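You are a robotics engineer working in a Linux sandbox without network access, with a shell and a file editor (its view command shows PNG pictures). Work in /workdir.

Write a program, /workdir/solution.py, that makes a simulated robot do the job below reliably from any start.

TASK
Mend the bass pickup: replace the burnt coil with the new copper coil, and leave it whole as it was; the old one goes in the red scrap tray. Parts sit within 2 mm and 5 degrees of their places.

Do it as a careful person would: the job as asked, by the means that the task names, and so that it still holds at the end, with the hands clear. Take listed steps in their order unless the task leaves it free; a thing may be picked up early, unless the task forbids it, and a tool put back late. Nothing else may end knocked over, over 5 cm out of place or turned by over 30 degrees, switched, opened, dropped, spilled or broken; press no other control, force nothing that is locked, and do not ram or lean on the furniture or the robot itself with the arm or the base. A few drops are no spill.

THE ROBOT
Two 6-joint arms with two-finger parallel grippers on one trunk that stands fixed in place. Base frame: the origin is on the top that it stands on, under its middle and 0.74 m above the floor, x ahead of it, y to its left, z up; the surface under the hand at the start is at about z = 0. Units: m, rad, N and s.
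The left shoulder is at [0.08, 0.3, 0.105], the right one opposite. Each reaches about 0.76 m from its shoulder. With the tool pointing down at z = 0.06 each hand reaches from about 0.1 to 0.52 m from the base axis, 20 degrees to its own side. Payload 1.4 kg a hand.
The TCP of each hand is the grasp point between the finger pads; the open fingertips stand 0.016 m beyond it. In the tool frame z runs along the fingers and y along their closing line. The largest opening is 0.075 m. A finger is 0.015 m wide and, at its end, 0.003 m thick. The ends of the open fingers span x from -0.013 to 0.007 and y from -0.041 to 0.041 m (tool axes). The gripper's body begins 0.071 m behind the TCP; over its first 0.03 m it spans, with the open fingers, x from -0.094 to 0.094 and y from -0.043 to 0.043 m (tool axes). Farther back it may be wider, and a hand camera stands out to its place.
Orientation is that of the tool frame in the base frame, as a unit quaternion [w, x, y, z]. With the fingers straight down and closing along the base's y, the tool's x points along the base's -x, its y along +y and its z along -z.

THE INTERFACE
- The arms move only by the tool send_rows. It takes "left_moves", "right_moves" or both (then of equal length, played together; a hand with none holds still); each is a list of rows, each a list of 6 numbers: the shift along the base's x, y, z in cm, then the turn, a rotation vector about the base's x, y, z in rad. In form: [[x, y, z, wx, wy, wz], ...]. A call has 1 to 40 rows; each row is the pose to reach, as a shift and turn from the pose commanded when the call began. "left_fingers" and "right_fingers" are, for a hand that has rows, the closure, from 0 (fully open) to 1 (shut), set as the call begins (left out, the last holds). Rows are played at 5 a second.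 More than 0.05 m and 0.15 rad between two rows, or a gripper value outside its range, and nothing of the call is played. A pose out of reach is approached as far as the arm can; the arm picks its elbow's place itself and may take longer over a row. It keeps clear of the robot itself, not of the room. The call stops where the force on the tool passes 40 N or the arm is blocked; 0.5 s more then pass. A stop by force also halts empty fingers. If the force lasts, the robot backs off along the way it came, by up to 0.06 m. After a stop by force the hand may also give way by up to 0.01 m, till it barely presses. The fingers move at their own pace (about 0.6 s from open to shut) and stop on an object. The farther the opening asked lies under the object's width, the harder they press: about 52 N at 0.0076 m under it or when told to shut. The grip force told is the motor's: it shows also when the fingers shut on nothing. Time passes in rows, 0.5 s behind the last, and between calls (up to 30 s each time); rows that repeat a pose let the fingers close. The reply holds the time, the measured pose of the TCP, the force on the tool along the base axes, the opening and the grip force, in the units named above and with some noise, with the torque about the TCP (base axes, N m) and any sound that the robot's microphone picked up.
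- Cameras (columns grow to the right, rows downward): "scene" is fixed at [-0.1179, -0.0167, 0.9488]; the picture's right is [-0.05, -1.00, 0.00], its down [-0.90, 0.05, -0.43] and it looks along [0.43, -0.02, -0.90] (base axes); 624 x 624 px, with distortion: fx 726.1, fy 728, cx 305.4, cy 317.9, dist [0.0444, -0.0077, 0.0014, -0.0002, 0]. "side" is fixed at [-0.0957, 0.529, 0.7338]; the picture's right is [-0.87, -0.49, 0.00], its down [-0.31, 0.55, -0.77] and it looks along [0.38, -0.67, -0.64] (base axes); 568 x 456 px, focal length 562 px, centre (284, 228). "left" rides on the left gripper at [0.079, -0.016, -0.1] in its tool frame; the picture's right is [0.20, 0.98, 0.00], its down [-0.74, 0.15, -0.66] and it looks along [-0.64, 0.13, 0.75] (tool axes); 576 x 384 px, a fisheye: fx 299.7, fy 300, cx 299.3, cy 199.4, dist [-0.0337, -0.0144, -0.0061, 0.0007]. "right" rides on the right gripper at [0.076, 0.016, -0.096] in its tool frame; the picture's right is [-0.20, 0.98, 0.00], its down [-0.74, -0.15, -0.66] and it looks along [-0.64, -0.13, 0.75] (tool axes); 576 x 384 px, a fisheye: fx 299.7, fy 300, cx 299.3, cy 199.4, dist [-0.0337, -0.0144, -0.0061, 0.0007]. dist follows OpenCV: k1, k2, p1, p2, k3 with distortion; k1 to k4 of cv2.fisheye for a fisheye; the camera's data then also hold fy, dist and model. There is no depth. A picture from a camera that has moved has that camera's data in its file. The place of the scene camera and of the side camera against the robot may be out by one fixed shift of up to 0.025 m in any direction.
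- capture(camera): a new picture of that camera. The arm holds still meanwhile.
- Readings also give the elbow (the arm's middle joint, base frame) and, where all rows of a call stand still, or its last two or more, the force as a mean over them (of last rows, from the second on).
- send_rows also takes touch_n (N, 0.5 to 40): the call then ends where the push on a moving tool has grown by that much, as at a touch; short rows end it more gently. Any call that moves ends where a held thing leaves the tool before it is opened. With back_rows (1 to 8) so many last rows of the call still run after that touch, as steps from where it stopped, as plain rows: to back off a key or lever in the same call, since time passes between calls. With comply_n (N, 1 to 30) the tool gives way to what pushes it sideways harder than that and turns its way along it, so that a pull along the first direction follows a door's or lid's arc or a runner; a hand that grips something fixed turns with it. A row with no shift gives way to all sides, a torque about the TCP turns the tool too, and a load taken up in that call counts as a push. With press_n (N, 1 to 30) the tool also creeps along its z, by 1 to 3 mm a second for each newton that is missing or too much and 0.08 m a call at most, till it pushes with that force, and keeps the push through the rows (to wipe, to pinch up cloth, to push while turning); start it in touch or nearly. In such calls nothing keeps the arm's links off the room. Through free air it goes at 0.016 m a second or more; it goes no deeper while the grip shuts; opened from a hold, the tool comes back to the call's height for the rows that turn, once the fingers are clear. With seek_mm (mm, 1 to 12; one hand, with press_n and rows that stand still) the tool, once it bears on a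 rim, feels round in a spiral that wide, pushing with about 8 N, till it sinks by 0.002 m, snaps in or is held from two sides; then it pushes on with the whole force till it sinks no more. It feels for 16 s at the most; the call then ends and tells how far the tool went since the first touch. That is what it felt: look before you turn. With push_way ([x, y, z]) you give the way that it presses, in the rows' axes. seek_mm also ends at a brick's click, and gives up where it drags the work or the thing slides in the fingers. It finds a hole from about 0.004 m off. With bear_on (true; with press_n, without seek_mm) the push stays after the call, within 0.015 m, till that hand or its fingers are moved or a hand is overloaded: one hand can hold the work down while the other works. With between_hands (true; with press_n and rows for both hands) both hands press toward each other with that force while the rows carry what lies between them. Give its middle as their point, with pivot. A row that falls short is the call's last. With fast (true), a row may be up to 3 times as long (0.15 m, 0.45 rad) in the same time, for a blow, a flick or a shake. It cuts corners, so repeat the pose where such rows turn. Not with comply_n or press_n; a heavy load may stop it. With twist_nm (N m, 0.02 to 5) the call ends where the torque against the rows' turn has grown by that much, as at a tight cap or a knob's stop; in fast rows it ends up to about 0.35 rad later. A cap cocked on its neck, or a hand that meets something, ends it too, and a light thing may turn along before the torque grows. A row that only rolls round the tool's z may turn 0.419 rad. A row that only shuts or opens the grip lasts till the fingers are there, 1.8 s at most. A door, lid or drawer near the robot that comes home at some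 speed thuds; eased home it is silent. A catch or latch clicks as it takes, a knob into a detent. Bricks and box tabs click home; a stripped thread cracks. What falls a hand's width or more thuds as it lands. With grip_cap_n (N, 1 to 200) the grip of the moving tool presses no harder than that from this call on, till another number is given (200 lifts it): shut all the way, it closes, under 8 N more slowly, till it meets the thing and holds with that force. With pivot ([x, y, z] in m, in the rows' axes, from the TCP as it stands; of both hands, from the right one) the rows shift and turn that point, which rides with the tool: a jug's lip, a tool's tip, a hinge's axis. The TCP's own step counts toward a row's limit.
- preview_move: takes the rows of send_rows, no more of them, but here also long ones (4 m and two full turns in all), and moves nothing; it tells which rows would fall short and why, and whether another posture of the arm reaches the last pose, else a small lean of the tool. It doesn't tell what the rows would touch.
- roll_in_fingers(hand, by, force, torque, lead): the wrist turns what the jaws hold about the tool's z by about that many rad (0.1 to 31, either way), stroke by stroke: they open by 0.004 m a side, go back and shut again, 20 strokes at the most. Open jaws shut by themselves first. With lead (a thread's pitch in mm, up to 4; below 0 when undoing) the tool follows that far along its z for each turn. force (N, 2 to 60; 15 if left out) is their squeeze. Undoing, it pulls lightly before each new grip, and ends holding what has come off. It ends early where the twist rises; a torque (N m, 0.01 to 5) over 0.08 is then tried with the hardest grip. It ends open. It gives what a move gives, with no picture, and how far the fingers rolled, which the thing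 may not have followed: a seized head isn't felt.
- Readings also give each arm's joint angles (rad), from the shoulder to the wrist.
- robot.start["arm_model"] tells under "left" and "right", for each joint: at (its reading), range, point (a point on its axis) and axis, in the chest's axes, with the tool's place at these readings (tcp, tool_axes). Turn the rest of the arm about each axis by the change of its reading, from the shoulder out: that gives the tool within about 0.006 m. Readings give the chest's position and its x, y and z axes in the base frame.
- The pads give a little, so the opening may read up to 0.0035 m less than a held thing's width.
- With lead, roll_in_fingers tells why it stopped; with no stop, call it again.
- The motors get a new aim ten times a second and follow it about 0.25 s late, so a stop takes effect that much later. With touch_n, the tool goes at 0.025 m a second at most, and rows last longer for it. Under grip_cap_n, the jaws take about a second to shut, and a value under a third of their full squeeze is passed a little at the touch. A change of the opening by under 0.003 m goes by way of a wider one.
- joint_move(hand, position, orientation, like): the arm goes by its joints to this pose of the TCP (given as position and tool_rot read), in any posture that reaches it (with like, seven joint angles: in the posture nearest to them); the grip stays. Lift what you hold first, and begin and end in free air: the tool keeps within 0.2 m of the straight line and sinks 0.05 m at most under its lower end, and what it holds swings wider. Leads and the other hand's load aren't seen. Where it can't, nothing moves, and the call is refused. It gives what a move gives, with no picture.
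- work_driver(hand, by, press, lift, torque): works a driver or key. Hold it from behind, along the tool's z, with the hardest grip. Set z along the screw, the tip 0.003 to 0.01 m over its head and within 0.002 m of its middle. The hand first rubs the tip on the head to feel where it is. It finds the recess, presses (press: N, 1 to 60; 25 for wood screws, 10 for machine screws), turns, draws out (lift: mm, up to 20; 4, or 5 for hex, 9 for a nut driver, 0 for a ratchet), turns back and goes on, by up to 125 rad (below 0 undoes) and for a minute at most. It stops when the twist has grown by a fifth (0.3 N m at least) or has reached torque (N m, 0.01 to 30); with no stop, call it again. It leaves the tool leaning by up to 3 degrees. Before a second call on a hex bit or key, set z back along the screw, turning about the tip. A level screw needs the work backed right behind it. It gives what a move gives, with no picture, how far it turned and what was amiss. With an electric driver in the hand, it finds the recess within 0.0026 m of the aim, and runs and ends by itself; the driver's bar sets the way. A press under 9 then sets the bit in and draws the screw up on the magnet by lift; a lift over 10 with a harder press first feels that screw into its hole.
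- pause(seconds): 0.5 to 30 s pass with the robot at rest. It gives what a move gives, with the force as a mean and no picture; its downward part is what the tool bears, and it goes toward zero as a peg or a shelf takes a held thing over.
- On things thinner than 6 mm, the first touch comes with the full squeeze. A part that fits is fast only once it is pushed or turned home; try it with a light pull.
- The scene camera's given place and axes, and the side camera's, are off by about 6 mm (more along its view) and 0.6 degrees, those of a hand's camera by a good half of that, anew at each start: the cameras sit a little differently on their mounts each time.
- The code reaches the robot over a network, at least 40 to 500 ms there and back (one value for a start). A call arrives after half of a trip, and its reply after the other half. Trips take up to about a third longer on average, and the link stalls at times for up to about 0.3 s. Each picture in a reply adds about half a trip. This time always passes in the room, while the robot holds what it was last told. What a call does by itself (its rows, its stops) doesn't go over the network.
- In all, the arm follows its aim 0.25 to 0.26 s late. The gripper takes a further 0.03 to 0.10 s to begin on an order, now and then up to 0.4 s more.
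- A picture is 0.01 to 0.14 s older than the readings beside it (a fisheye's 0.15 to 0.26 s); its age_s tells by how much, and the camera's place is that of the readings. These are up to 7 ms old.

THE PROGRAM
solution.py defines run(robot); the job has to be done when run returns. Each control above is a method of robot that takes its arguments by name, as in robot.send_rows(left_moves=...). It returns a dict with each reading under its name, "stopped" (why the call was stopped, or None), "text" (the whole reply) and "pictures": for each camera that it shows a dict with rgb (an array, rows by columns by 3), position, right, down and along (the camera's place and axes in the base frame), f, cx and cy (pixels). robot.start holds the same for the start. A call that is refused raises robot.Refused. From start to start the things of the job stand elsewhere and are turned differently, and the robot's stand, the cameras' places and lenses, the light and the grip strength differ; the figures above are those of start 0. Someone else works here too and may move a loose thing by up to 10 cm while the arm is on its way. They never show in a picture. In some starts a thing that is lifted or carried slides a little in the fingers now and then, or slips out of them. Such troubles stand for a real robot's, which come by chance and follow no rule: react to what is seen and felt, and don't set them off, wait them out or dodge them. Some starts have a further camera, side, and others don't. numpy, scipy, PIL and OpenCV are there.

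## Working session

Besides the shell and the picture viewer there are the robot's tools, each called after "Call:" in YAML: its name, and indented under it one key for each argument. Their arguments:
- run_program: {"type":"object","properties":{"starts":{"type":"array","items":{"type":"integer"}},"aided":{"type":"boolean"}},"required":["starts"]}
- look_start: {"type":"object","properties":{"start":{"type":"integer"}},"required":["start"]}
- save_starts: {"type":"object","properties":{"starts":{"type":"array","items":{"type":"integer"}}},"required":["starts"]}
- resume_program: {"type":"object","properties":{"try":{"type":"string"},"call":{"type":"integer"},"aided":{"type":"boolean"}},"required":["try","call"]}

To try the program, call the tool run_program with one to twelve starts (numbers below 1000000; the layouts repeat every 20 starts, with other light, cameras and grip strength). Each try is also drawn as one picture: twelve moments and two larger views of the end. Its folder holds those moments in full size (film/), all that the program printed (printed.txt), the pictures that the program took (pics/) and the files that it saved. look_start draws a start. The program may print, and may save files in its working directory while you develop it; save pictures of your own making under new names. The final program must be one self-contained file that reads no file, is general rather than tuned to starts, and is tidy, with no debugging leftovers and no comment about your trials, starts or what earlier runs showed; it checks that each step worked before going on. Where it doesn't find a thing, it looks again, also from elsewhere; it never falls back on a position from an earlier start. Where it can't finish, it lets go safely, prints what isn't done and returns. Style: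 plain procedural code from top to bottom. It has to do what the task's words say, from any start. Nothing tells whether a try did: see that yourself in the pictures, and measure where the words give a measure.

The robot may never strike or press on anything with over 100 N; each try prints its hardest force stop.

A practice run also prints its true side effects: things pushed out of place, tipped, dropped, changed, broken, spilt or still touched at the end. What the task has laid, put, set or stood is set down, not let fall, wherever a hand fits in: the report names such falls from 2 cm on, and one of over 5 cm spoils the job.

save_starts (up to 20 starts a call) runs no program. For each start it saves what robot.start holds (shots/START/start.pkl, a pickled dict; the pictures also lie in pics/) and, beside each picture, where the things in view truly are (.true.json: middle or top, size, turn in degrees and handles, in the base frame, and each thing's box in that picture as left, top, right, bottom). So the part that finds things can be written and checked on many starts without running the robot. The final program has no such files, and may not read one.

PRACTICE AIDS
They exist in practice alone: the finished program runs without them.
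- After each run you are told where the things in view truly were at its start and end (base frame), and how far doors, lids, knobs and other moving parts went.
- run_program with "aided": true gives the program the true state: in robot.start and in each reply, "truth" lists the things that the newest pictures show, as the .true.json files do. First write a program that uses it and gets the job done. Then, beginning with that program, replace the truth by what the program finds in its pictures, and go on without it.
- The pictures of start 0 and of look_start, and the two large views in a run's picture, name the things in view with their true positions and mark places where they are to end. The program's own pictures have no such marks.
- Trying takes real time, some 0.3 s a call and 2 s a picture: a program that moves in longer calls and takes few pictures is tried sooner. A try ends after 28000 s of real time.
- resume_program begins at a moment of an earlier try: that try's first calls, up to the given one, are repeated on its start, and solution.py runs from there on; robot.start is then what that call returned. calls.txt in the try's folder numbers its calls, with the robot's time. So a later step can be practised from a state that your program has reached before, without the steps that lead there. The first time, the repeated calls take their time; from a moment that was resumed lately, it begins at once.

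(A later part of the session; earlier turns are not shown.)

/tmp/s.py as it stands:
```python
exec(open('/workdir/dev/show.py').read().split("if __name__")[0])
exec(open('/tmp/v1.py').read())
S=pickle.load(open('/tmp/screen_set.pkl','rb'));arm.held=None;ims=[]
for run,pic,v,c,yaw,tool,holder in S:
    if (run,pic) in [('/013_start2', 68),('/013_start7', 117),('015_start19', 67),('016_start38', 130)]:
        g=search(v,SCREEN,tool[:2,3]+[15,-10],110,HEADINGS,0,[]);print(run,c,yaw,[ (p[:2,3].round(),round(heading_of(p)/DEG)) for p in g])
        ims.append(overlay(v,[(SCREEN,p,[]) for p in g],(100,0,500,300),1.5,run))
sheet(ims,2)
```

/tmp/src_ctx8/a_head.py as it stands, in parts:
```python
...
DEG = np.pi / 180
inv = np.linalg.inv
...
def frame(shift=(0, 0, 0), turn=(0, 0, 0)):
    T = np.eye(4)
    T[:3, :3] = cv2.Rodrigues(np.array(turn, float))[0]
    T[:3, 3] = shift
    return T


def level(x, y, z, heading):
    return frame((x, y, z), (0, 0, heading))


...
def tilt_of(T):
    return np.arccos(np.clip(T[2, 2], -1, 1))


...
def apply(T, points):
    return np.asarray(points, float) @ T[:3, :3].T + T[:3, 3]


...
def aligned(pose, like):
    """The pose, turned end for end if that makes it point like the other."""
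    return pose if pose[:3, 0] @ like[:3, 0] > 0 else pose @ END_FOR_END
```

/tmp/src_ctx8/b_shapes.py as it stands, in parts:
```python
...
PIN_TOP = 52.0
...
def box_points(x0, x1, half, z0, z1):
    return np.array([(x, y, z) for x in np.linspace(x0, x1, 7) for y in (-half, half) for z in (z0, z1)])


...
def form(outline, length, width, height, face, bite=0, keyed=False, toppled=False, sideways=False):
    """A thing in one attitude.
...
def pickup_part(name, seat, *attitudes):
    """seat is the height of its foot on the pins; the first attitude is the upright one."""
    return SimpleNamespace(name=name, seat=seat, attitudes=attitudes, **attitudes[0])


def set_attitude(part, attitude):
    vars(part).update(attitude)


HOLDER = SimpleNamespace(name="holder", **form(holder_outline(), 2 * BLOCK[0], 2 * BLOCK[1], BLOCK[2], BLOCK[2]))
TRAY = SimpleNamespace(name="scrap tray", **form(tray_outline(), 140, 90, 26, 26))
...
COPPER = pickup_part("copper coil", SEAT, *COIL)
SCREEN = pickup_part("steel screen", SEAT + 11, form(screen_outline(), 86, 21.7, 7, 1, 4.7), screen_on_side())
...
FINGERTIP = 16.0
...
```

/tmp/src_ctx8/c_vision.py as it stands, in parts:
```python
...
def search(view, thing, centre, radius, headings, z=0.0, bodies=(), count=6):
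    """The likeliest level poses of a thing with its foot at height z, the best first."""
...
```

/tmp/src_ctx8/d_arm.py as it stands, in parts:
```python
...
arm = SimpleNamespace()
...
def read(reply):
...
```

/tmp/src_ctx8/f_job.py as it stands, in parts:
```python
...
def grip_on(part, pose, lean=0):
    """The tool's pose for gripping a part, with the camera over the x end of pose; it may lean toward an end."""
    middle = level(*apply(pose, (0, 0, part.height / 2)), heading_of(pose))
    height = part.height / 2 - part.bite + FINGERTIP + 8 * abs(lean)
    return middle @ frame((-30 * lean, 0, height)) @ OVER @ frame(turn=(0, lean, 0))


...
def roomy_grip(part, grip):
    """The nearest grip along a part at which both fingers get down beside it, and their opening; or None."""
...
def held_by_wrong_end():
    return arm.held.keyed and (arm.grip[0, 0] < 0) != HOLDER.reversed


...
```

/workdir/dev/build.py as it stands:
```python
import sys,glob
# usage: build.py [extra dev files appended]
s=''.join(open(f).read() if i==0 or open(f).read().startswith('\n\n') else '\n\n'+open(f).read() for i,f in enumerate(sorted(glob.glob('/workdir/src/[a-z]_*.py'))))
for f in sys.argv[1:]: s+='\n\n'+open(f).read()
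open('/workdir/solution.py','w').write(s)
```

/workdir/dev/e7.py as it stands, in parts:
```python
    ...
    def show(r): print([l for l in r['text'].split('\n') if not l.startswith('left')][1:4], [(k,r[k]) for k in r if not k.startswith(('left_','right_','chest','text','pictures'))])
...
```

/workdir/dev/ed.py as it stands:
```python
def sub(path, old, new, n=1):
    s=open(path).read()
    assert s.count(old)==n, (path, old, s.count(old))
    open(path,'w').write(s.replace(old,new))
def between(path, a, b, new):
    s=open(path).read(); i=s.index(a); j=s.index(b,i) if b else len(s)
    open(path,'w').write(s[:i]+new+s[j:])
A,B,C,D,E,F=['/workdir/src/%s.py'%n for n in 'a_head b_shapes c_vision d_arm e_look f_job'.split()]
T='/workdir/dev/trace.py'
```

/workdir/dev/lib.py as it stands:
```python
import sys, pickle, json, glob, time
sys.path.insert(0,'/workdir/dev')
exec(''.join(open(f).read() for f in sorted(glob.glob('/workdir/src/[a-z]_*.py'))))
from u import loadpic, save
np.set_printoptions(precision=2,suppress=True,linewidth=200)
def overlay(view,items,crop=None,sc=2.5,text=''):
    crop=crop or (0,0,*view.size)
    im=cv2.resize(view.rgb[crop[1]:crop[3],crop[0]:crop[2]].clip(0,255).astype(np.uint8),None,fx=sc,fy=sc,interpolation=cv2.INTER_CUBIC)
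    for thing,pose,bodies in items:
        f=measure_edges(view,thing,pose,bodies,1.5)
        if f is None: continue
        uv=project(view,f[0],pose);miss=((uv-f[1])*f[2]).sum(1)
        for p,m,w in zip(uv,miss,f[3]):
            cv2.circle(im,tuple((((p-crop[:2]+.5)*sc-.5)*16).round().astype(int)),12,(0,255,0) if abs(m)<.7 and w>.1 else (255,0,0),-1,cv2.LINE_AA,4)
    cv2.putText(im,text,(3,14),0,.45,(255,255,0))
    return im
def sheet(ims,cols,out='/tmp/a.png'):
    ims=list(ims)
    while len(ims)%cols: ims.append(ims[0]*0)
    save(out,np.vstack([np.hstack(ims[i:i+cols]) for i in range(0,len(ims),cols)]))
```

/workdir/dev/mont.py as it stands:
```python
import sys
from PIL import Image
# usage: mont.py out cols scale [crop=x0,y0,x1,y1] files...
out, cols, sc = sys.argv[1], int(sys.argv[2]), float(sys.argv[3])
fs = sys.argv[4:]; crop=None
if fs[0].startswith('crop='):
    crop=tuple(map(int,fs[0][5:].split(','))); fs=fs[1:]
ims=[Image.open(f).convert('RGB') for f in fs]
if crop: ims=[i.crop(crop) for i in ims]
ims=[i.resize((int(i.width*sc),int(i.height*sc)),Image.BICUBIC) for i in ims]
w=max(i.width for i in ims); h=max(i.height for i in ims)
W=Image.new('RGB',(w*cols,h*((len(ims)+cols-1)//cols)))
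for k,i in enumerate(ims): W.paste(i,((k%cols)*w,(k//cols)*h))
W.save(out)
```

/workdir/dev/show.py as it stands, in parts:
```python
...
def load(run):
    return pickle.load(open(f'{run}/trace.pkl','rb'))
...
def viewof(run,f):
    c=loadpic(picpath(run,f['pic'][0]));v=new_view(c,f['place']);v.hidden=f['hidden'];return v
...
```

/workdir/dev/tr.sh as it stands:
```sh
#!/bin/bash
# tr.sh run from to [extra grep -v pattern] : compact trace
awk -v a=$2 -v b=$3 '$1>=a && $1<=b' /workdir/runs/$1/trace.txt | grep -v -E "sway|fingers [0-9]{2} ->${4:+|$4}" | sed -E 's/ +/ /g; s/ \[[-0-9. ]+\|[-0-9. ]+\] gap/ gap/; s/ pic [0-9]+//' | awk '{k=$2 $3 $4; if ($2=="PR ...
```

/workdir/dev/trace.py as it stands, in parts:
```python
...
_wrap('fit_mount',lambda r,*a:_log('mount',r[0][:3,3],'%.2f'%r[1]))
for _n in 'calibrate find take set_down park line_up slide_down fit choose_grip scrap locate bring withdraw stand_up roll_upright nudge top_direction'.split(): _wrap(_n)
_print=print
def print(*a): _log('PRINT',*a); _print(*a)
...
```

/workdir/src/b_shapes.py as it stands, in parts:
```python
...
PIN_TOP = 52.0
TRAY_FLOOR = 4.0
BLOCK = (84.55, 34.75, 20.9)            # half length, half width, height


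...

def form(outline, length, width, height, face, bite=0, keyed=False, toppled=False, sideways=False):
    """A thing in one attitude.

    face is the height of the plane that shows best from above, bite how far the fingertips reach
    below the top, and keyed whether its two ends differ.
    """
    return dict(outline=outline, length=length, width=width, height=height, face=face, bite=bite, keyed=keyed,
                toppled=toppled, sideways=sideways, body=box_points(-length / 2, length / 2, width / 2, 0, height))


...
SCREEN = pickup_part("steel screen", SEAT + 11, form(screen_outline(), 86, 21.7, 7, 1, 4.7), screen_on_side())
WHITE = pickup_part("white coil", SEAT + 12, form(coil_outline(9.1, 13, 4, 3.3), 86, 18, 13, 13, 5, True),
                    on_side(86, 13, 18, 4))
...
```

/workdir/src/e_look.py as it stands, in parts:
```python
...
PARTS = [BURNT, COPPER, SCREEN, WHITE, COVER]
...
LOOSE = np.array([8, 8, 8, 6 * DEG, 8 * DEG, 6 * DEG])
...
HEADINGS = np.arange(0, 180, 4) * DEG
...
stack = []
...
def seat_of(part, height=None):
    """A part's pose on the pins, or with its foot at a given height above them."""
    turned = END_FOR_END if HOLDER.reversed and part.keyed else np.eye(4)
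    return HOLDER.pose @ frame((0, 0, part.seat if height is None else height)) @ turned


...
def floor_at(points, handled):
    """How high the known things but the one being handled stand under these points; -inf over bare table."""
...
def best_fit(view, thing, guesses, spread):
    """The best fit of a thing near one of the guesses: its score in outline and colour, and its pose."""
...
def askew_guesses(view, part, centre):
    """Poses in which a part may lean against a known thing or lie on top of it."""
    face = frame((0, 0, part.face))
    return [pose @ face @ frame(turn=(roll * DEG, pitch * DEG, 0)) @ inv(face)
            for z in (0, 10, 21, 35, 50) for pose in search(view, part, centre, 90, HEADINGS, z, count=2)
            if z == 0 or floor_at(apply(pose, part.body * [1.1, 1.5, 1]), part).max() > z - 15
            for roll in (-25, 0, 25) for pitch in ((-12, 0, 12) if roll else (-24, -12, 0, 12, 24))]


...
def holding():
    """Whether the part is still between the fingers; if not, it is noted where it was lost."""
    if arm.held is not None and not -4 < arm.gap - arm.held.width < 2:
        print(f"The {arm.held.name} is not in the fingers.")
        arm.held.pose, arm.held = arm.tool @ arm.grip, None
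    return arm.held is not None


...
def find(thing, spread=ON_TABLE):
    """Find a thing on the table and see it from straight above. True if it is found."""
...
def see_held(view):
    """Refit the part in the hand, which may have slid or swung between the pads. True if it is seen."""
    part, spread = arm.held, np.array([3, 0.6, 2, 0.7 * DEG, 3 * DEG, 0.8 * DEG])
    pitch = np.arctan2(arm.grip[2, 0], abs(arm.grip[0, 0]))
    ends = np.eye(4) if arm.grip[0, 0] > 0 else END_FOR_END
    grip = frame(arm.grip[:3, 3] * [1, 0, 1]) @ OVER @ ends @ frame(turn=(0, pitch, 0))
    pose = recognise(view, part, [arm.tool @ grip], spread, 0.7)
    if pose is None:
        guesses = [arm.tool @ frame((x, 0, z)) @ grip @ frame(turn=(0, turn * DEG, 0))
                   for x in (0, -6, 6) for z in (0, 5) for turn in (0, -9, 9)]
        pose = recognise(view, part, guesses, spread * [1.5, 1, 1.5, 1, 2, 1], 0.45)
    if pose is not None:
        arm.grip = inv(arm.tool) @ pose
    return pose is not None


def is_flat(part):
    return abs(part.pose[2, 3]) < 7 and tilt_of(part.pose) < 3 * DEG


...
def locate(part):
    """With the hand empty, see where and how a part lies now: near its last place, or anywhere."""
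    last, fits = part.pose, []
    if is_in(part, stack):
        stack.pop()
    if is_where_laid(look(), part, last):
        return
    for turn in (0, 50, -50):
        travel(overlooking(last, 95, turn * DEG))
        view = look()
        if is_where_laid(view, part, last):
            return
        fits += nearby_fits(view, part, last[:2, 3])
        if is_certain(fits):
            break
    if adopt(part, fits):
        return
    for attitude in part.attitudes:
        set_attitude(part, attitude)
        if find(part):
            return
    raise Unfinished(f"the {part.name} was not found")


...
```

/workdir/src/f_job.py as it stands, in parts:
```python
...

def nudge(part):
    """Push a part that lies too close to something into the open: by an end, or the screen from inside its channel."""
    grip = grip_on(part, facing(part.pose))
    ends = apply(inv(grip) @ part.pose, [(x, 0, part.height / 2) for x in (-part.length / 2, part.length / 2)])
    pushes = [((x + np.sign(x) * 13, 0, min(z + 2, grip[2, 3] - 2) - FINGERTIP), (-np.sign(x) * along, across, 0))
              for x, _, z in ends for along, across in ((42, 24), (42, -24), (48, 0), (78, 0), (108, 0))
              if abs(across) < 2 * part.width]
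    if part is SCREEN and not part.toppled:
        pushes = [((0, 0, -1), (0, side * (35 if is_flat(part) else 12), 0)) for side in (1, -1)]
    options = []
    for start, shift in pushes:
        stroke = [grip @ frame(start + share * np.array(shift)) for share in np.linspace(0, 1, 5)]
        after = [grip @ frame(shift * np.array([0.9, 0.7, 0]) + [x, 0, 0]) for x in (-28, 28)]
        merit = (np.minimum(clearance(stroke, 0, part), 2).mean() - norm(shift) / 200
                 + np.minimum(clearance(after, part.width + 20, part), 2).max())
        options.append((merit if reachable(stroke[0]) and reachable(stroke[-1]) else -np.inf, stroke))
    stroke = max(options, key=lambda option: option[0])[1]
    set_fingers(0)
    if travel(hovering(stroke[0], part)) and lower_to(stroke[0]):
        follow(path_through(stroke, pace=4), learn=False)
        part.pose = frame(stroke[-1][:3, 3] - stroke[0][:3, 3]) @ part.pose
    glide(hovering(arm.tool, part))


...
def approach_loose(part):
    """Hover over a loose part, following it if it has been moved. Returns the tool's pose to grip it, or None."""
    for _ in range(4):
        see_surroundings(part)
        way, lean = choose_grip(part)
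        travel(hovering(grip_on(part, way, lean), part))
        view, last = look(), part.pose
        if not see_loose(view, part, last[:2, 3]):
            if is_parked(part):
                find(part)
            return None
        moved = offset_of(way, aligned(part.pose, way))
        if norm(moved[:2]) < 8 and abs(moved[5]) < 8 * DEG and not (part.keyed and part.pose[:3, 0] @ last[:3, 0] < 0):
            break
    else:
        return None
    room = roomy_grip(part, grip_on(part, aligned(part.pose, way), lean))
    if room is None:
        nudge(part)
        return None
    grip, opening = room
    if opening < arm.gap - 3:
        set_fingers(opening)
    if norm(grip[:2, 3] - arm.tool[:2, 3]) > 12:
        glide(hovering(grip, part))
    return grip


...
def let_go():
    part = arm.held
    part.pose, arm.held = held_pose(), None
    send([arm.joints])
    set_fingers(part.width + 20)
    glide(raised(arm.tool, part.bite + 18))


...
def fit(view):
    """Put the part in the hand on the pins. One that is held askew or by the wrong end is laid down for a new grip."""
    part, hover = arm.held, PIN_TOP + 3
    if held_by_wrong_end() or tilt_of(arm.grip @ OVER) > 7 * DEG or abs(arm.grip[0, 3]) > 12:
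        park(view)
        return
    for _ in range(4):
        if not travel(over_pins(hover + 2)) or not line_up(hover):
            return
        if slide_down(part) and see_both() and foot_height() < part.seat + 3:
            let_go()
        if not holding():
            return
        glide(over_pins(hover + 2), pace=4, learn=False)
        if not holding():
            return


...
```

```bash
cd /workdir && python3 - <<'EOF'
exec(open('dev/ed.py').read())
sub(B,'''def form(outline, length, width, height, face, bite=0, keyed=False, toppled=False, sideways=False):
''','''def form(outline, length, width, height, face, bite=0, keyed=False, toppled=False, sideways=False):
''')
sub(B,'''    return dict(outline=outline, length=length, width=width, height=height, face=face, bite=bite, keyed=keyed,
                toppled=toppled, sideways=sideways, body=box_points(-length / 2, length / 2, width / 2, 0, height))
''','''    return dict(outline=outline, length=length, width=width, height=height, face=face, bite=bite, keyed=keyed,
                toppled=toppled, sideways=sideways, pinched=False, body=box_points(-length / 2, length / 2, width / 2, 0, height))
''')
sub(B,'''WHITE = pickup_part(''','''PINCHED = dict(SCREEN.attitudes[0], width=1.3, pinched=True)        # the screen as it is gripped by one rim
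WHITE = pickup_part(''')
sub(B,'''TRAY_FLOOR = 4.0
''','''TRAY_FLOOR = 4.0
RIM = 10.2                              # from the middle of the screen to either of its rims
''')
sub(E,'''    if arm.held is not None and not -4 < arm.gap - arm.held.width < 2:
        print(f"The {arm.held.name} is not in the fingers.")
        arm.held.pose, arm.held = arm.tool @ arm.grip, None
''','''    part = arm.held
    if part is not None and not (0.2 < arm.gap < 7 if part.pinched else -4 < arm.gap - part.width < 2):
        print(f"The {part.name} is not in the fingers.")
        part.pose, arm.held = arm.tool @ arm.grip, None
''')
sub(E,"grip = frame(arm.grip[:3, 3] * [1, 0, 1])","grip = frame(arm.grip[:3, 3] * [1, part.pinched, 1])")
sub(E,"        if find(part):\n            return\n    raise","        if not part.sideways and find(part):\n            return\n    raise")
sub(F,'''def nudge(part):''','''def rim_grip(part, way, lean):
    """A grip on the screen's raised rim, or on either if it lies level, and the opening for it; or None."""
    set_attitude(part, PINCHED)
    roll = np.arctan2(way[2, 1], way[2, 2])
    for side in (1, -1):
        rim = way @ frame((0, side * RIM, 3), (-roll, 0, 0)) @ frame((0, 0, -4))
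        room = roomy_grip(part, grip_on(part, rim, lean))
        if room is not None and side * roll > -10 * DEG:
            part.pose = rim @ frame((0, -side * RIM, 0))
            return room
    set_attitude(part, part.attitudes[0])
    return None


def nudge(part):''')
sub(F,'''        pushes = [((0, 0, -1), (0, side * (35 if is_flat(part) else 12), 0)) for side in (1, -1)]
''','''        downhill = part.pose[:3, 2] @ grip[:3, 1]
        pushes = [((0, 0, -1), (0, side * (35 if is_flat(part) else 12), 0)) for side in (1, -1) if side * downhill > -0.15]
''')
sub(F,'''    room = roomy_grip(part, grip_on(part, aligned(part.pose, way), lean))
''','''    way = aligned(part.pose, way)
    room = roomy_grip(part, grip_on(part, way, lean))
    if part is SCREEN and not part.toppled and (room is None or abs(way[2, 1]) > np.sin(18 * DEG)):
        room = rim_grip(part, way, lean) or room
''')
sub(F,'''    """Put the part in the hand on the pins. One that is held askew or by the wrong end is laid down for a new grip."""
    part, hover = arm.held, PIN_TOP + 3
    if held_by_wrong_end() or''','''    """Put the part in the hand on the pins. One that is not held well for that is laid down for a new grip."""
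    part, hover = arm.held, PIN_TOP + 3
    if part.pinched or held_by_wrong_end() or''')
sub(T,"stand_up roll_upright nudge","stand_up roll_upright rim_grip nudge")
EOF
cat > dev/steep_eval.py <<'EOF'
exec(open('/workdir/dev/show.py').read().split("if __name__")[0])
run='/workdir/runs/033_start130';F=load(run)
for n in map(int,sys.argv[1:]):
    f=[f for f in F if f['pic'][0]==n and f['thing']=='steel screen'][0]
    v=viewof(run,f);HOLDER.pose=f['holder'];HOLDER.reversed=False;stack[:]=[COPPER];arm.held=None
    for p in PARTS+[TRAY]: p.pose=level(900,0,0,0)
    COPPER.pose=seat_of(COPPER);set_attitude(SCREEN,SCREEN.attitudes[0]);part=SCREEN
    face=frame((0,0,part.face))
    for rolls in ((-25,0,25),(-50,50)):
        t=time.time()
        g=[pose @ face @ frame(turn=(roll * DEG, pitch * DEG, 0)) @ inv(face)
            for z in (0, 10, 21, 35, 50) for pose in search(v, part, [258,-118], 90, HEADINGS, z, count=2)
            if z == 0 or floor_at(apply(pose, part.body * [1.1, 1.5, 1]), part).max() > z - 15
            for roll in rolls for pitch in ((0,) if abs(roll)>30 else (-12, 0, 12) if roll else (-24, -12, 0, 12, 24))]
        s,p=best_fit(v,part,g,LOOSE);print(n,rolls,len(g),'%.2f'%s,p[:3,3],'%.1f'%(tilt_of(p)/DEG),'%.1fs'%(time.time()-t))
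EOF
python3 dev/steep_eval.py 200 202 204 219 221 223; python3 dev/mkresume.py 033_start130 196 'steel screen' 'fit,is_fitted'; python3 dev/build.py dev/trace.py dev/resume.py; sed -n '194,198p' runs/033_start130/calls.txt | cut -c1-120
```

```text
200 (-25, 0, 25) 66 0.78 [ 258.25 -118.39   26.88] 42.5 4.8s
200 (-50, 50) 12 0.78 [ 258.24 -118.42   26.9 ] 43.5 2.1s
202 (-25, 0, 25) 77 0.63 [ 258.37 -119.05   22.11] 38.6 5.5s
202 (-50, 50) 14 0.68 [ 257.23 -116.97   26.9 ] 41.7 2.2s
204 (-25, 0, 25) 99 0.73 [ 257.3  -119.03   28.49] 38.7 4.0s
204 (-50, 50) 18 0.74 [ 257.04 -119.08   29.24] 41.4 1.5s
219 (-25, 0, 25) 99 0.43 [ 262.09 -104.81    0.26] 10.5 5.6s
219 (-50, 50) 18 0.72 [ 262.39 -119.46   29.4 ] 54.9 2.5s
221 (-25, 0, 25) 88 0.54 [ 260.66 -119.03   24.83] 19.6 3.8s
221 (-50, 50) 16 0.68 [ 261.18 -117.16   28.61] 52.4 1.4s
223 (-25, 0, 25) 88 0.55 [ 259.71 -118.1    30.1 ] 29.0 4.5s
223 (-50, 50) 16 0.73 [ 260.86 -117.94   30.37] 52.6 1.8s
194 355.7 s send_rows
195 355.9 s capture
196 360.4 s send_rows
197 361.9 s send_rows
198 362.1 s capture
```

```bash
cd /workdir && python3 - <<'EOF'
exec(open('dev/ed.py').read())
sub(E,'''    face = frame((0, 0, part.face))
    return [''','''    face = frame((0, 0, part.face))
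    tilts = [(roll, pitch) for roll in (-25, 0, 25) for pitch in (-12, 0, 12)] + [(0, -24), (0, 24)]
    if part is SCREEN and not part.toppled:
        tilts += [(-50, 0), (50, 0)]
    return [''')
sub(E,'''            for roll in (-25, 0, 25) for pitch in ((-12, 0, 12) if roll else (-24, -12, 0, 12, 24))]''','''            for roll, pitch in tilts]''')
EOF
python3 dev/build.py dev/trace.py dev/resume.py
```

```text
(no output)
```

Call:
resume_program:
  try: "033_start130"
  call: 196
  aided: true

```text
start 130: the program ran to its end; ended at 521 s after 58 calls; force stops 0; side effects: none; picture: runs/035_start130/film.png
truly, at the start (base frame, m): copper coil middle [0.158, -0.023, 0.006], turned -109.0 degrees; white taped coil middle [0.269, -0.115, 0.044], turned -90.0 degrees; blue pickup cover middle [0.269, -0.115, 0.039], turned -90.0 degrees; scrap top [0.284, -0.275, 0.004], turned 0.0 degrees; valve shield middle [0.379, 0.275, 0.03], turned -90.0 degrees; valve shield middle [0.439, 0.275, 0.03], turned -90.0 degrees; valve shield middle [0.379, 0.219, 0.03], turned -90.0 degrees; green pilot jewel middle [0.319, 0.275, 0.009], turned -90.0 degrees; valve shield middle [0.379, 0.163, 0.03], turned -90.0 degrees; red scrap tray middle [0.284, -0.275, 0.013], turned 0.0 degrees; pointer knob middle [0.259, 0.275, 0.008], turned -100.0 degrees; red fuse cap middle [0.319, 0.163, 0.01], turned -90.0 degrees; pointer knob middle [0.259, 0.219, 0.008], turned -145.0 degrees; red patch plug middle [0.31, -0.422, 0.007], turned -90.0 degrees; pointer knob middle [0.259, 0.163, 0.008], turned -60.0 degrees; pointer knob middle [0.199, 0.275, 0.008], turned -70.0 degrees
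truly, at the end (base frame, m): copper coil middle [0.269, -0.115, 0.031], turned -90.0 degrees; steel screen middle [0.145, -0.108, 0.011], turned -88.0 degrees; white taped coil middle [0.186, -0.122, 0.007], turned -89.0 degrees; blue pickup cover middle [0.37, -0.134, 0.014], turned -90.0 degrees; burnt coil middle [0.283, -0.275, 0.01], turned 180.0 degrees; scrap top [0.284, -0.275, 0.004], turned 0.0 degrees; valve shield middle [0.379, 0.275, 0.03], turned -90.0 degrees; valve shield middle [0.439, 0.275, 0.03], turned -90.0 degrees; valve shield middle [0.379, 0.219, 0.03], turned -90.0 degrees; green pilot jewel middle [0.319, 0.275, 0.009], turned -90.0 degrees; valve shield middle [0.379, 0.163, 0.03], turned -90.0 degrees; pointer knob middle [0.259, 0.275, 0.008], turned -100.0 degrees; red fuse cap middle [0.319, 0.163, 0.01], turned -90.0 degrees; pointer knob middle [0.259, 0.219, 0.008], turned -145.0 degrees; pointer knob middle [0.259, 0.163, 0.008], turned -60.0 degrees; red scrap tray middle [0.284, -0.275, 0.013], turned 0.0 degrees
The steel screen is not in the fingers.
^^^^^^^^^^^
  File "solution.py", line 1590, in _run
    set_fingers(part.width+20); locate(part); bring(part,fit,is_fitted); print('done')
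                                              ~~~~~^^^^^^^^^^^^^^^^^^^^
  File "solution.py", line 1534, in g
    try: r=f(*a,**k)
           ~^^^^^^^^
  File "solution.py", line 1450, in bring
    locate(part)
    ~~~~~~^^^^^^
  File "solution.py", line 1534, in g
    try: r=f(*a,**k)
           ~^^^^^^^^
  File "solution.py", line 1068, in locate
    raise Unfinished(f"the {part.name} was not found")
<run_path>.Unfinished: the steel screen was not found
```

```bash
cd /workdir && W=175 dev/tr.sh 035_start130 0 42 "see (holder|white|cover|copper|burnt)|choose_grip" | head -90
```

```text
 2 > locate steel screen
 3 see steel screen None 45/0 true [250, -116, 32] -90.0 43
 3 see steel screen None 33/13 true [250, -116, 32] -90.0 43
 3 see steel screen* None 61/0 true [250, -116, 32] -90.0 43
 4 move (272.9 -143.9 95.0 h-90.4 t0.0) gap 41.9 t 365
 5 see steel screen None 56/0 true [250, -116, 32] -90.0 43
 5 see steel screen None 36/11 true [250, -116, 32] -90.0 43
 5 see steel screen* None 55/0 true [250, -116, 32] -90.0 43
 5 see steel screen None 30/97 27/93 25/87 true [250, -116, 32] -90.0 43
 5 see steel screen* (259.6 -113.0 0.1 h89.4 t0.0) 57/88 57/78 56/69 true [250, -116, 32] -90.0 43
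 5 see steel screen (258.5 -118.0 26.0 h89.7 t43.7) 78/100 77/99 75/99 true [250, -116, 32] -90.0 43
 5 see steel screen* (218.2 -138.2 3.5 h94.5 t25.8) 74/89 72/87 70/87 true [250, -116, 32] -90.0 43
 5 > bring steel screen fit is_fitted
 5 > take steel screen
 7 move (258.3 -143.0 95.0 h-90.3 t0.0) gap 41.9 t 376
 8 see steel screen (258.2 -117.6 27.2 h89.7 t44.4) 79/100 true [250, -116, 32] -90.0 43
 10 move (255.8 -117.7 74.1 h-90.3 t0.0) gap 41.9 t 379
 11 see steel screen (257.4 -117.4 29.2 h89.5 t43.8) 74/100 true [250, -116, 32] -90.0 43
 11 > rim_grip steel screen (257.4 -117.4 29.2 h-90.5 t43.8) 0
 11 < rim_grip (array([[ -0.01, -1. , -0. , 261
 13 move (261.2 -117.5 65.4 h-90.5 t0.0) gap 10.6 t 384
 14 move (261.2 -117.5 54.7 h-90.5 t0.0) gap 10.6 t 386
 15 fingers 0 -> 0.0
 15 PRINT The steel screen is not in the fingers.
 16 > locate steel screen
 17 see steel screen None 34/0 true [145, -108, 11] -88.0 90
 17 see steel screen None 38/0 true [145, -108, 11] -88.0 90
 17 see steel screen* None 76/0 true [145, -108, 11] -88.0 90
 18 move (252.3 -142.4 95.0 h-90.5 t0.0) gap 21.1 t 391
 19 see steel screen None 36/0 true [145, -108, 11] -88.0 90
 19 see steel screen None 38/0 true [145, -108, 11] -88.0 90
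 19 see steel screen* None 83/0 true [145, -108, 11] -88.0 90
 19 see steel screen None 28/87 28/74 15/81 true [145, -108, 11] -88.0 90
 19 see steel screen* (152.9 -111.4 1.1 h91.1 t0.2) 84/91 66/89 66/78 true [145, -108, 11] -88.0 90
 19 see steel screen None true [145, -108, 11] -88.0 90
 19 see steel screen* (217.2 -137.8 0.2 h92.1 t30.8) 70/88 66/84 67/81 true [145, -108, 11] -88.0 90
 20 move (233.5 -101.1 95.0 h139.5 t0.0) gap 21.1 t 402
 21 see steel screen None 39/0 true [145, -108, 11] -88.0 90
 21 see steel screen None 39/1 true [145, -108, 11] -88.0 90
 21 see steel screen* None 46/0 true [145, -108, 11] -88.0 90
 21 see steel screen None 29/74 26/82 true [145, -108, 11] -88.0 90
 21 see steel screen* (149.4 -105.6 1.0 h91.4 t0.1) 89/75 68/71 52/75 true [145, -108, 11] -88.0 90
 21 see steel screen None true [145, -108, 11] -88.0 90
 21 see steel screen* (257.2 -27.1 11.1 h0.6 t24.3) 66/79 65/79 65/79 true [145, -108, 11] -88.0 90
 22 move (233.2 -133.3 95.0 h-140.5 t0.0) gap 21.1 t 411
 23 see steel screen None 26/0 true [145, -108, 11] -88.0 90
 23 see steel screen None 48/9 true [145, -108, 11] -88.0 90
 23 see steel screen* None 64/0 true [145, -108, 11] -88.0 90
 23 see steel screen None 20/92 24/72 18/93 true [145, -108, 11] -88.0 90
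 23 see steel screen* (150.1 -112.1 0.8 h91.8 t0.0) 94/68 60/84 56/86 true [145, -108, 11] -88.0 90
 23 see steel screen None 33/88 33/87 32/85 true [145, -108, 11] -88.0 90
 23 see steel screen* (263.4 -219.9 38.1 h-0.9 t24.9) 65/87 62/83 56/91 true [145, -108, 11] -88.0 90
 23 > find steel screen
 24 see steel screen (165.2 -107.4 -12.8 h90.7 t0.1) 49/99 34/99 30/99 true [145, -108, 11] -88.0 90
 25 move (165.5 -132.4 115.0 h-89.3 t0.0) gap 21.1 t 424
 26 see steel screen None 19/93 17/97 17/93 true [145, -108, 11] -88.0 90
 27 move (170.0 -230.0 140.0 h-147.5 t0.0) gap 21.1 t 429
 28 see steel screen None 35/57 24/60 18/67 true [145, -108, 11] -88.0 90
 29 see steel screen (165.0 -107.3 -12.2 h90.8 t0.1) 48/97 32/100 32/99 true [145, -108, 11] -88.0 90
 30 move (165.4 -132.3 115.0 h-89.2 t0.0) gap 21.1 t 437
 31 see steel screen None 20/94 17/95 10/91 true [145, -108, 11] -88.0 90
 32 move (330.0 -330.0 140.0 h173.7 t0.0) gap 21.1 t 443
 33 see steel screen (497.5 -181.2 -8.8 h88.4 t0.5) 47/100 46/98 30/99 true [145, -108, 11] -88.0 90
 34 move (496.7 -206.2 115.0 h-91.6 t0.0) gap 20.8 t 450
 35 see steel screen None 22/100 16/99 15/100 true [145, -108, 11] -88.0 90
 36 see steel screen (165.1 -107.4 -12.6 h90.7 t0.1) 50/98 36/98 37/87 true [145, -108, 11] -88.0 90
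 37 move (165.4 -132.4 115.0 h-89.3 t0.0) gap 21.1 t 460
 38 see steel screen None 21/95 19/95 15/93 true [145, -108, 11] -88.0 90
 39 move (380.0 -170.0 140.0 h-157.9 t0.0) gap 21.1 t 465
 40 see steel screen (507.5 -51.2 -5.8 h89.0 t0.4) 34/90 32/90 28/91 true [145, -108, 11] -88.0 90
 41 see steel screen (165.0 -107.3 -12.3 h90.9 t0.1) 50/91 39/100 35/95 true [145, -108, 11] -88.0 90
 42 move (165.5 -132.3 115.0 h-89.1 t0.0) gap 21.1 t 473
```

```bash
cd /workdir && python3 - <<'EOF'
exec(open('dev/ed.py').read())
between(F,'def rim_grip(','def nudge(','''def screen_grip(way, lean):
    """Like roomy_grip, with a pinch on one rim as the second choice; None for a screen that leans far over."""
    roll = np.arctan2(way[2, 1], way[2, 2])
    room = roomy_grip(SCREEN, grip_on(SCREEN, way, lean)) if abs(roll) < 25 * DEG else None
    for side in (1, -1):
        if room is None and -8 * DEG < side * roll < 16 * DEG:
            rim = way @ frame((0, side * RIM, 0), (-roll, 0, 0))
            set_attitude(SCREEN, PINCHED)
            room = roomy_grip(SCREEN, grip_on(SCREEN, rim, lean))
    if room is None:
        set_attitude(SCREEN, SCREEN.attitudes[0])
    return room


''')
sub(F,'''    room = roomy_grip(part, grip_on(part, way, lean))
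    if part is SCREEN and not part.toppled and (room is None or abs(way[2, 1]) > np.sin(18 * DEG)):
        room = rim_grip(part, way, lean) or room
''','''    room = screen_grip(way, lean) if part is SCREEN and not part.toppled else roomy_grip(part, grip_on(part, way, lean))
''')
sub(F,'''        downhill = part.pose[:3, 2] @ grip[:3, 1]
        pushes = [((0, 0, -1), (0, side * (35 if is_flat(part) else 12), 0)) for side in (1, -1) if side * downhill > -0.15]
''','''        grooves = apply(inv(grip) @ part.pose, [(0, 6, 0), (0, -6, 0)])
        pushes = [((0, y, z - FINGERTIP), (0, np.sign(y) * (35 if is_flat(part) else 15), 0))
                  for _, y, z in grooves if z > grooves[:, 2].max() - 2]
''')
sub(T,"rim_grip","screen_grip")
EOF
python3 dev/build.py dev/trace.py dev/resume.py; sed -n '/^def nudge/,/^def held_pose/p' src/f_job.py
```

```text
def nudge(part):
    """Push a part that lies too close to something into the open: by an end, or the screen from inside its channel."""
    grip = grip_on(part, facing(part.pose))
    ends = apply(inv(grip) @ part.pose, [(x, 0, part.height / 2) for x in (-part.length / 2, part.length / 2)])
    pushes = [((x + np.sign(x) * 13, 0, min(z + 2, grip[2, 3] - 2) - FINGERTIP), (-np.sign(x) * along, across, 0))
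              for x, _, z in ends for along, across in ((42, 24), (42, -24), (48, 0), (78, 0), (108, 0))
              if abs(across) < 2 * part.width]
    if part is SCREEN and not part.toppled:
        grooves = apply(inv(grip) @ part.pose, [(0, 6, 0), (0, -6, 0)])
        pushes = [((0, y, z - FINGERTIP), (0, np.sign(y) * (35 if is_flat(part) else 15), 0))
                  for _, y, z in grooves if z > grooves[:, 2].max() - 2]
    options = []
    for start, shift in pushes:
        stroke = [grip @ frame(start + share * np.array(shift)) for share in np.linspace(0, 1, 5)]
        after = [grip @ frame(shift * np.array([0.9, 0.7, 0]) + [x, 0, 0]) for x in (-28, 28)]
        merit = (np.minimum(clearance(stroke, 0, part), 2).mean() - norm(shift) / 200
                 + np.minimum(clearance(after, part.width + 20, part), 2).max())
        options.append((merit if reachable(stroke[0]) and reachable(stroke[-1]) else -np.inf, stroke))
    stroke = max(options, key=lambda option: option[0])[1]
    set_fingers(0)
    if travel(hovering(stroke[0], part)) and lower_to(stroke[0]):
        follow(path_through(stroke, pace=4), learn=False)
        part.pose = frame(stroke[-1][:3, 3] - stroke[0][:3, 3]) @ part.pose
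    glide(hovering(arm.tool, part))


def held_pose():
```

Call:
resume_program:
  try: "033_start130"
  call: 196
  aided: true

```text
start 130: the program ran to its end; ended at 428 s after 35 calls; force stops 0; side effects: none; picture: runs/036_start130/film.png
truly, at the start (base frame, m): copper coil middle [0.158, -0.023, 0.006], turned -109.0 degrees; white taped coil middle [0.269, -0.115, 0.044], turned -90.0 degrees; blue pickup cover middle [0.269, -0.115, 0.039], turned -90.0 degrees; scrap top [0.284, -0.275, 0.004], turned 0.0 degrees; valve shield middle [0.379, 0.275, 0.03], turned -90.0 degrees; valve shield middle [0.439, 0.275, 0.03], turned -90.0 degrees; valve shield middle [0.379, 0.219, 0.03], turned -90.0 degrees; green pilot jewel middle [0.319, 0.275, 0.009], turned -90.0 degrees; valve shield middle [0.379, 0.163, 0.03], turned -90.0 degrees; red scrap tray middle [0.284, -0.275, 0.013], turned 0.0 degrees; pointer knob middle [0.259, 0.275, 0.008], turned -100.0 degrees; red fuse cap middle [0.319, 0.163, 0.01], turned -90.0 degrees; pointer knob middle [0.259, 0.219, 0.008], turned -145.0 degrees; red patch plug middle [0.31, -0.422, 0.007], turned -90.0 degrees; pointer knob middle [0.259, 0.163, 0.008], turned -60.0 degrees; pointer knob middle [0.199, 0.275, 0.008], turned -70.0 degrees
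truly, at the end (base frame, m): copper coil middle [0.269, -0.115, 0.031], turned -90.0 degrees; steel screen middle [0.269, -0.115, 0.04], turned -90.0 degrees; white taped coil middle [0.177, -0.124, 0.009], turned -74.0 degrees; blue pickup cover middle [0.37, -0.134, 0.014], turned -90.0 degrees; burnt coil middle [0.283, -0.275, 0.01], turned 180.0 degrees; scrap top [0.284, -0.275, 0.004], turned 0.0 degrees; valve shield middle [0.379, 0.275, 0.03], turned -90.0 degrees; valve shield middle [0.439, 0.275, 0.03], turned -90.0 degrees; valve shield middle [0.379, 0.219, 0.03], turned -90.0 degrees; green pilot jewel middle [0.319, 0.275, 0.009], turned -90.0 degrees; valve shield middle [0.379, 0.163, 0.03], turned -90.0 degrees; red scrap tray middle [0.284, -0.275, 0.013], turned 0.0 degrees; pointer knob middle [0.259, 0.275, 0.008], turned -100.0 degrees; red fuse cap middle [0.319, 0.163, 0.01], turned -90.0 degrees; pointer knob middle [0.259, 0.219, 0.008], turned -145.0 degrees; pointer knob middle [0.259, 0.163, 0.008], turned -60.0 degrees
done
```

```bash
cd /workdir && W=175 dev/tr.sh 036_start130 10 26 "see (holder|cover|copper|burnt)|choose_grip" | head -50; grep -A3 "^ 14\|^ 15" runs/036_start130/trace.txt | grep move | head; ls runs/036_start130/pics runs/036_start130/film | head -30
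```

```text
 10 move (209.1 -112.3 43.5 h-83.9 t0.0) gap 41.6 t 374
 11 see steel screen (208.6 -110.8 -1.0 h96.4 t0.3) 75/99 true [204, -110, 4] -83.0 0
 11 > screen_grip (208.6 -110.8 -1.0 h-83.6 t0.3) 0
 11 < screen_grip (array([[ 0.11, -0.99, -0. , 210
 13 move (210.1 -110.7 28.0 h-83.6 t0.0) gap 35.3 t 378
 14 move (210.1 -110.7 17.3 h-83.6 t0.0) gap 30.7 t 380
 16 fingers 0 -> 20.8
 17 move (210.1 -110.7 55.2 h-83.6 t0.0) gap 20.8 t 388
 18 see steel screen (210.3 -109.4 36.3 h96.5 t0.6) grip[-0.02 0.10 -16.83 | 0.2 0.6 -0.0] true [205, -108, 40] -83.0 0
 18 > fit view
 19 move (274.8 -119.4 74.0 h-90.4 t0.3) gap 20.8 t 391
 19 > line_up 55.0
 20 see steel screen (276.6 -118.2 57.4 h89.8 t0.7) rel[-0.55 0.40 57.77 | 0.4 0.3 0.2] grip[0.04 0.04 -17.11 | 0.1 0.5 0.1] true [269, -115, 63] -90.0 0
 24 see steel screen (276.0 -118.4 55.0 h89.7 t0.5) rel[0.34 0.96 55.02 | 0.3 0.4 -0.0] grip[0.04 -0.03 -16.92 | 0.1 0.8 0.2] true [270, -116, 60] -90.0 0
 14   move (210.1 -110.7 17.3 h-83.6 t0.0) [0.80 -1.54 -1.73 | -0.2 -0.1 0.2] gap 30.7 t 380
 17   move (210.1 -110.7 55.2 h-83.6 t0.0) [-1.22 0.31 -1.99 | -0.0 0.0 0.2] gap 20.8 t 388
runs/036_start130/film:
00_356s.png
01_356s.png
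02_377s.png
03_377s.png
04_377s.png
05_399s.png
06_399s.png
07_424s.png
08_424s.png
09_424s.png
10_428s.png
11_428s.png

runs/036_start130/pics:
237_right.json
237_right.png
239_right.json
239_right.png
242_right.json
242_right.png
245_right.json
245_right.png
253_right.json
253_right.png
255_right.json
255_right.png
260_right.json
260_right.png
264_right.json
```

```bash
cd /workdir && W=175 dev/tr.sh 036_start130 0 10 "see (holder|cover|copper|burnt)|choose_grip" | head -50; grep -E "^ 1[2-6] " runs/036_start130/trace.txt | cut -c1-150; RAW=1 python3 dev/show.py 036_start130 3 1.3 120,20,440,300 8 11 18
```

```text
 2 > locate steel screen
 3 see steel screen None 50/0 true [204, -110, 4] -83.0 0
 3 see steel screen None 32/8 true [204, -110, 4] -83.0 0
 3 see steel screen* None 38/0 true [204, -110, 4] -83.0 0
 4 move (273.4 -144.2 95.0 h-90.5 t0.0) gap 41.6 t 365
 5 see steel screen None 47/0 true [204, -110, 4] -83.0 0
 5 see steel screen None 32/7 true [204, -110, 4] -83.0 0
 5 see steel screen* None 35/0 true [204, -110, 4] -83.0 0
 5 see steel screen (209.5 -113.3 -0.0 h96.2 t0.2) 83/96 47/90 46/81 true [204, -110, 4] -83.0 0
 5 see steel screen* (220.2 -127.8 -0.2 h96.4 t0.0) 59/96 48/73 39/84 true [204, -110, 4] -83.0 0
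 5 > bring steel screen fit is_fitted
 5 > take steel screen
 7 move (212.2 -138.2 95.0 h-83.8 t0.0) gap 41.6 t 370
 8 see steel screen (209.1 -112.3 0.0 h96.1 t0.2) 75/99 true [204, -110, 4] -83.0 0
 8 see white coil None 21/21/33 true [177, -123, 7] -75.0 0
 8 see white coil (182.3 -125.9 1.5 h-75.7 t0.1) 68/82/100 58/57/92 47/44/88 true [177, -123, 7] -75.0 0
 10 move (209.1 -112.3 43.5 h-83.9 t0.0) gap 41.6 t 374
 12   fingers 31 -> 32.7
 13   move (210.1 -110.7 28.0 h-83.6 t0.0) [1.04 1.26 0.30 | 0.1 -0.3 0.1] gap 35.3 t 378
 14   move (210.1 -110.7 17.3 h-83.6 t0.0) [0.80 -1.54 -1.73 | -0.2 -0.1 0.2] gap 30.7 t 380
 15   sway [0.76 -0.32 -1.39 | 0.0 -0.1 -0.1] F [-2.1, -1.0, -1.2]
 16   fingers 0 -> 20.8Traceback (most recent call last):
  File "/workdir/dev/show.py", line 17, in <module>
    v=viewof(run,list(fs.values())[0])
  File "/workdir/dev/show.py", line 10, in viewof
    c=loadpic(picpath(run,f['pic'][0]));v=new_view(c,f['place']);v.hidden=f['hidden'];return v
              ~~~~~~~^^^^^^^^^^^^^^^^^
  File "/workdir/dev/show.py", line 8, in picpath
    return sorted(p for p in glob.glob(run+'/pics/*.png') if '/000_' not in p)[caps.index(n)]
                                                                               ~~~~~~~~~~^^^
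ValueError: 8 is not in list
```

View /tmp/a.png

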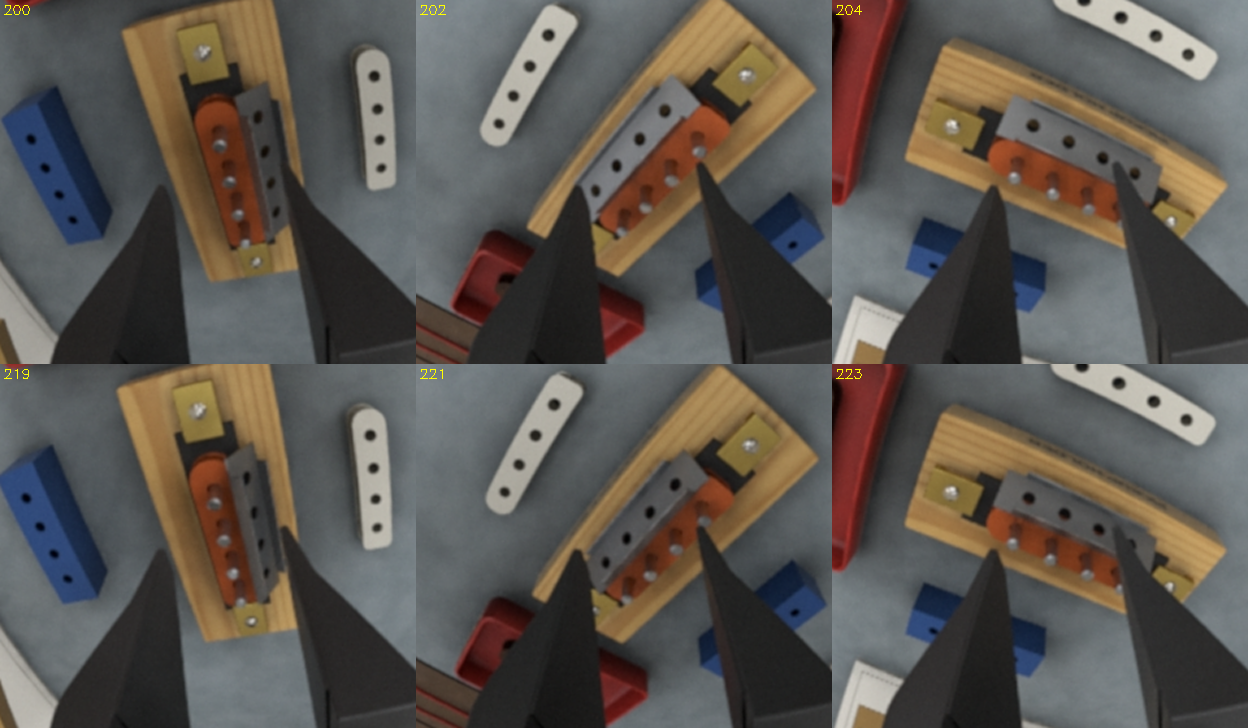

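```bash
cd /workdir && python3 - <<'EOF'
import pickle
seen=set()
for f in pickle.load(open('runs/036_start130/trace.pkl','rb')):
    if f['pic'] in seen: continue
    seen.add(f['pic'])
    print(f['pic'][0],[(t['name'][:6],[round(c*1000) for c in t['centre']],t['yaw'],t['tilt']) for t in f['truth'] or [] if ('white' in t['name'] or 'screen' in t['name']) and 'centre' in t])
EOF
ls runs/036_start130/pics/*.png | tr '\n' ' '; python3 dev/mont.py /tmp/a.png 3 0.8 runs/036_start130/pics/24{2,5}_right.png runs/036_start130/pics/253_right.png; tail -5 runs/036_start130/calls.txt; grep -n "35[0-9]\.[0-9] s\|36[0-3]\.[0-9] s" runs/036_start130/calls.txt | head -20
```

```text
3 [('steel ', [204, -110, 4], -83.0, 0), ('white ', [177, -123, 7], -75.0, 0)]
5 [('steel ', [204, -110, 4], -83.0, 0), ('white ', [177, -123, 7], -75.0, 0)]
8 [('steel ', [204, -110, 4], -83.0, 0), ('white ', [177, -123, 7], -75.0, 0)]
11 [('steel ', [204, -110, 4], -83.0, 0), ('white ', [177, -123, 7], -75.0, 0)]
18 [('steel ', [205, -108, 40], -83.0, 0), ('white ', [177, -124, 9], -74.0, 90)]
20 [('steel ', [269, -115, 63], -90.0, 0), ('white ', [177, -124, 9], -74.0, 90)]
24 [('steel ', [270, -116, 60], -90.0, 0), ('white ', [177, -124, 9], -74.0, 90)]
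28 [('steel ', [269, -116, 61], -90.0, 1), ('white ', [177, -124, 9], -74.0, 90)]
31 [('steel ', [269, -115, 40], -90.0, 0), ('white ', [177, -124, 9], -74.0, 90)]
35 [('steel ', [269, -115, 40], -90.0, 0), ('white ', [177, -124, 9], -74.0, 90)]
runs/036_start130/pics/237_right.png runs/036_start130/pics/239_right.png runs/036_start130/pics/242_right.png runs/036_start130/pics/245_right.png runs/036_start130/pics/253_right.png runs/036_start130/pics/255_right.png runs/036_start130/pics/260_right.png runs/036_start130/pics/264_right.png runs/036_start130/pics/268_right.png runs/036_start130/pics/272_right.png 227 423.8 s capture
228 425.2 s send_rows
229 426.6 s send_rows
230 428.1 s send_rows
231 428.3 s capture
192:192 350.8 s send_rows
193:193 353.4 s send_rows
194:194 355.7 s send_rows
195:195 355.9 s capture
196:196 360.4 s send_rows
197:197 361.3 s send_rows
198:198 362.8 s send_rows
199:199 363.0 s capture
```

View /tmp/a.png

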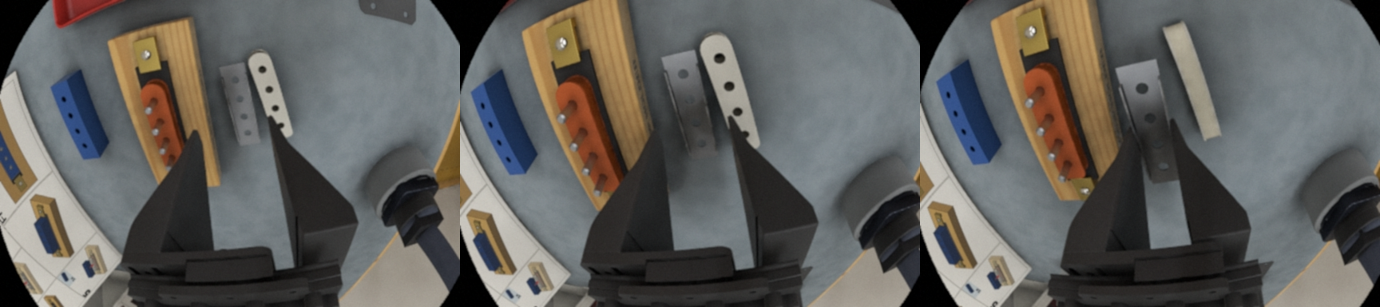

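```bash
cd /workdir && grep -h -A1 "fingers" runs/0{16,18,22,26,31,32,33}_start*/trace.txt | awk '$2=="fingers" && $3>0 {d=$5-$3; if (d>1.2||d<-1.2) {c[$3" "(d>0?"wider":"narrower")]++} else ok++} END {for (k in c) print k, c[k]; print "ok",ok}' | sort -n; grep -h -B1 -A2 -E "fingers (2[0-9]|3[0-7]) ->" runs/0{16,31}_start*/trace.txt | grep -E "fingers|move" | sed -E 's/\(.*\]//' | tr -s ' ' | tr '\n' '|' | cut -c1-1500
```

```text
ok 1483
27 wider 2
31 wider 2
33 wider 3
38 wider 32
42 narrower 1
46 wider 34
48 narrower 4
 30 move gap 26.2 t 74| 31 fingers 32 -> 32.0| 32 move gap 32.0 t 77| 33 fingers 0 -> 0.0| 52 move gap 26.9 t 122| 53 fingers 32 -> 32.6| 54 move gap 32.6 t 128| 55 move gap 32.6 t 136| 75 move gap 25.9 t 174| 76 fingers 31 -> 31.7| 77 move gap 31.7 t 179| 78 move gap 31.7 t 183| 95 move gap 26.9 t 212| 96 fingers 32 -> 32.6| 97 move gap 32.6 t 217| 98 move gap 32.6 t 221|124 move gap 20.8 t 266|125 fingers 28 -> 27.8|126 move gap 27.8 t 268|127 fingers 0 -> 0.0|331 fingers 31 -> 31.4|332 move gap 31.4 t 704| 32 move gap 26.0 t 68| 33 fingers 32 -> 32.2| 34 move gap 32.2 t 72| 35 fingers 0 -> 0.0| 78 move gap 26.9 t 109| 79 fingers 32 -> 32.9| 80 move gap 32.7 t 114| 81 move gap 32.7 t 118|141 move gap 20.0 t 206|142 fingers 27 -> 26.9|143 move gap 26.9 t 208|144 fingers 0 -> 0.0|163 fingers 37 -> 37.0|164 move gap 37.0 t 239|165 move gap 37.0 t 240|226 move gap 20.9 t 362|227 fingers 28 -> 27.8|228 move gap 27.8 t 365|229 fingers 0 -> 0.0| 47 move gap 17.4 t 99| 48 fingers 24 -> 24.4| 49 move gap 24.4 t 102| 50 fingers 0 -> 0.0| 71 fingers 27 -> 29.5| 72 move gap 27.3 t 155| 73 move gap 27.3 t 157|126 move gap 20.0 t 250|127 fingers 27 -> 27.1|128 move gap 27.1 t 252|129 fingers 0 -> 0.2|319 move gap 26.2 t 646|320 fingers 32 -> 32.1|321 move gap 32.1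 t 649|322 fingers 0 -> 0.0|421 move gap 26.8 t 948|422 fingers 32 -> 33.0|423 move gap 33.0 t 953|424 move gap 33.0 t 957| 46 move gap 17.4 t 95| 47 fingers 24 -> 24.4| 48 move gap 24.4 t 97| 49 fingers 0 -> 0.0|150 move gap 20
```

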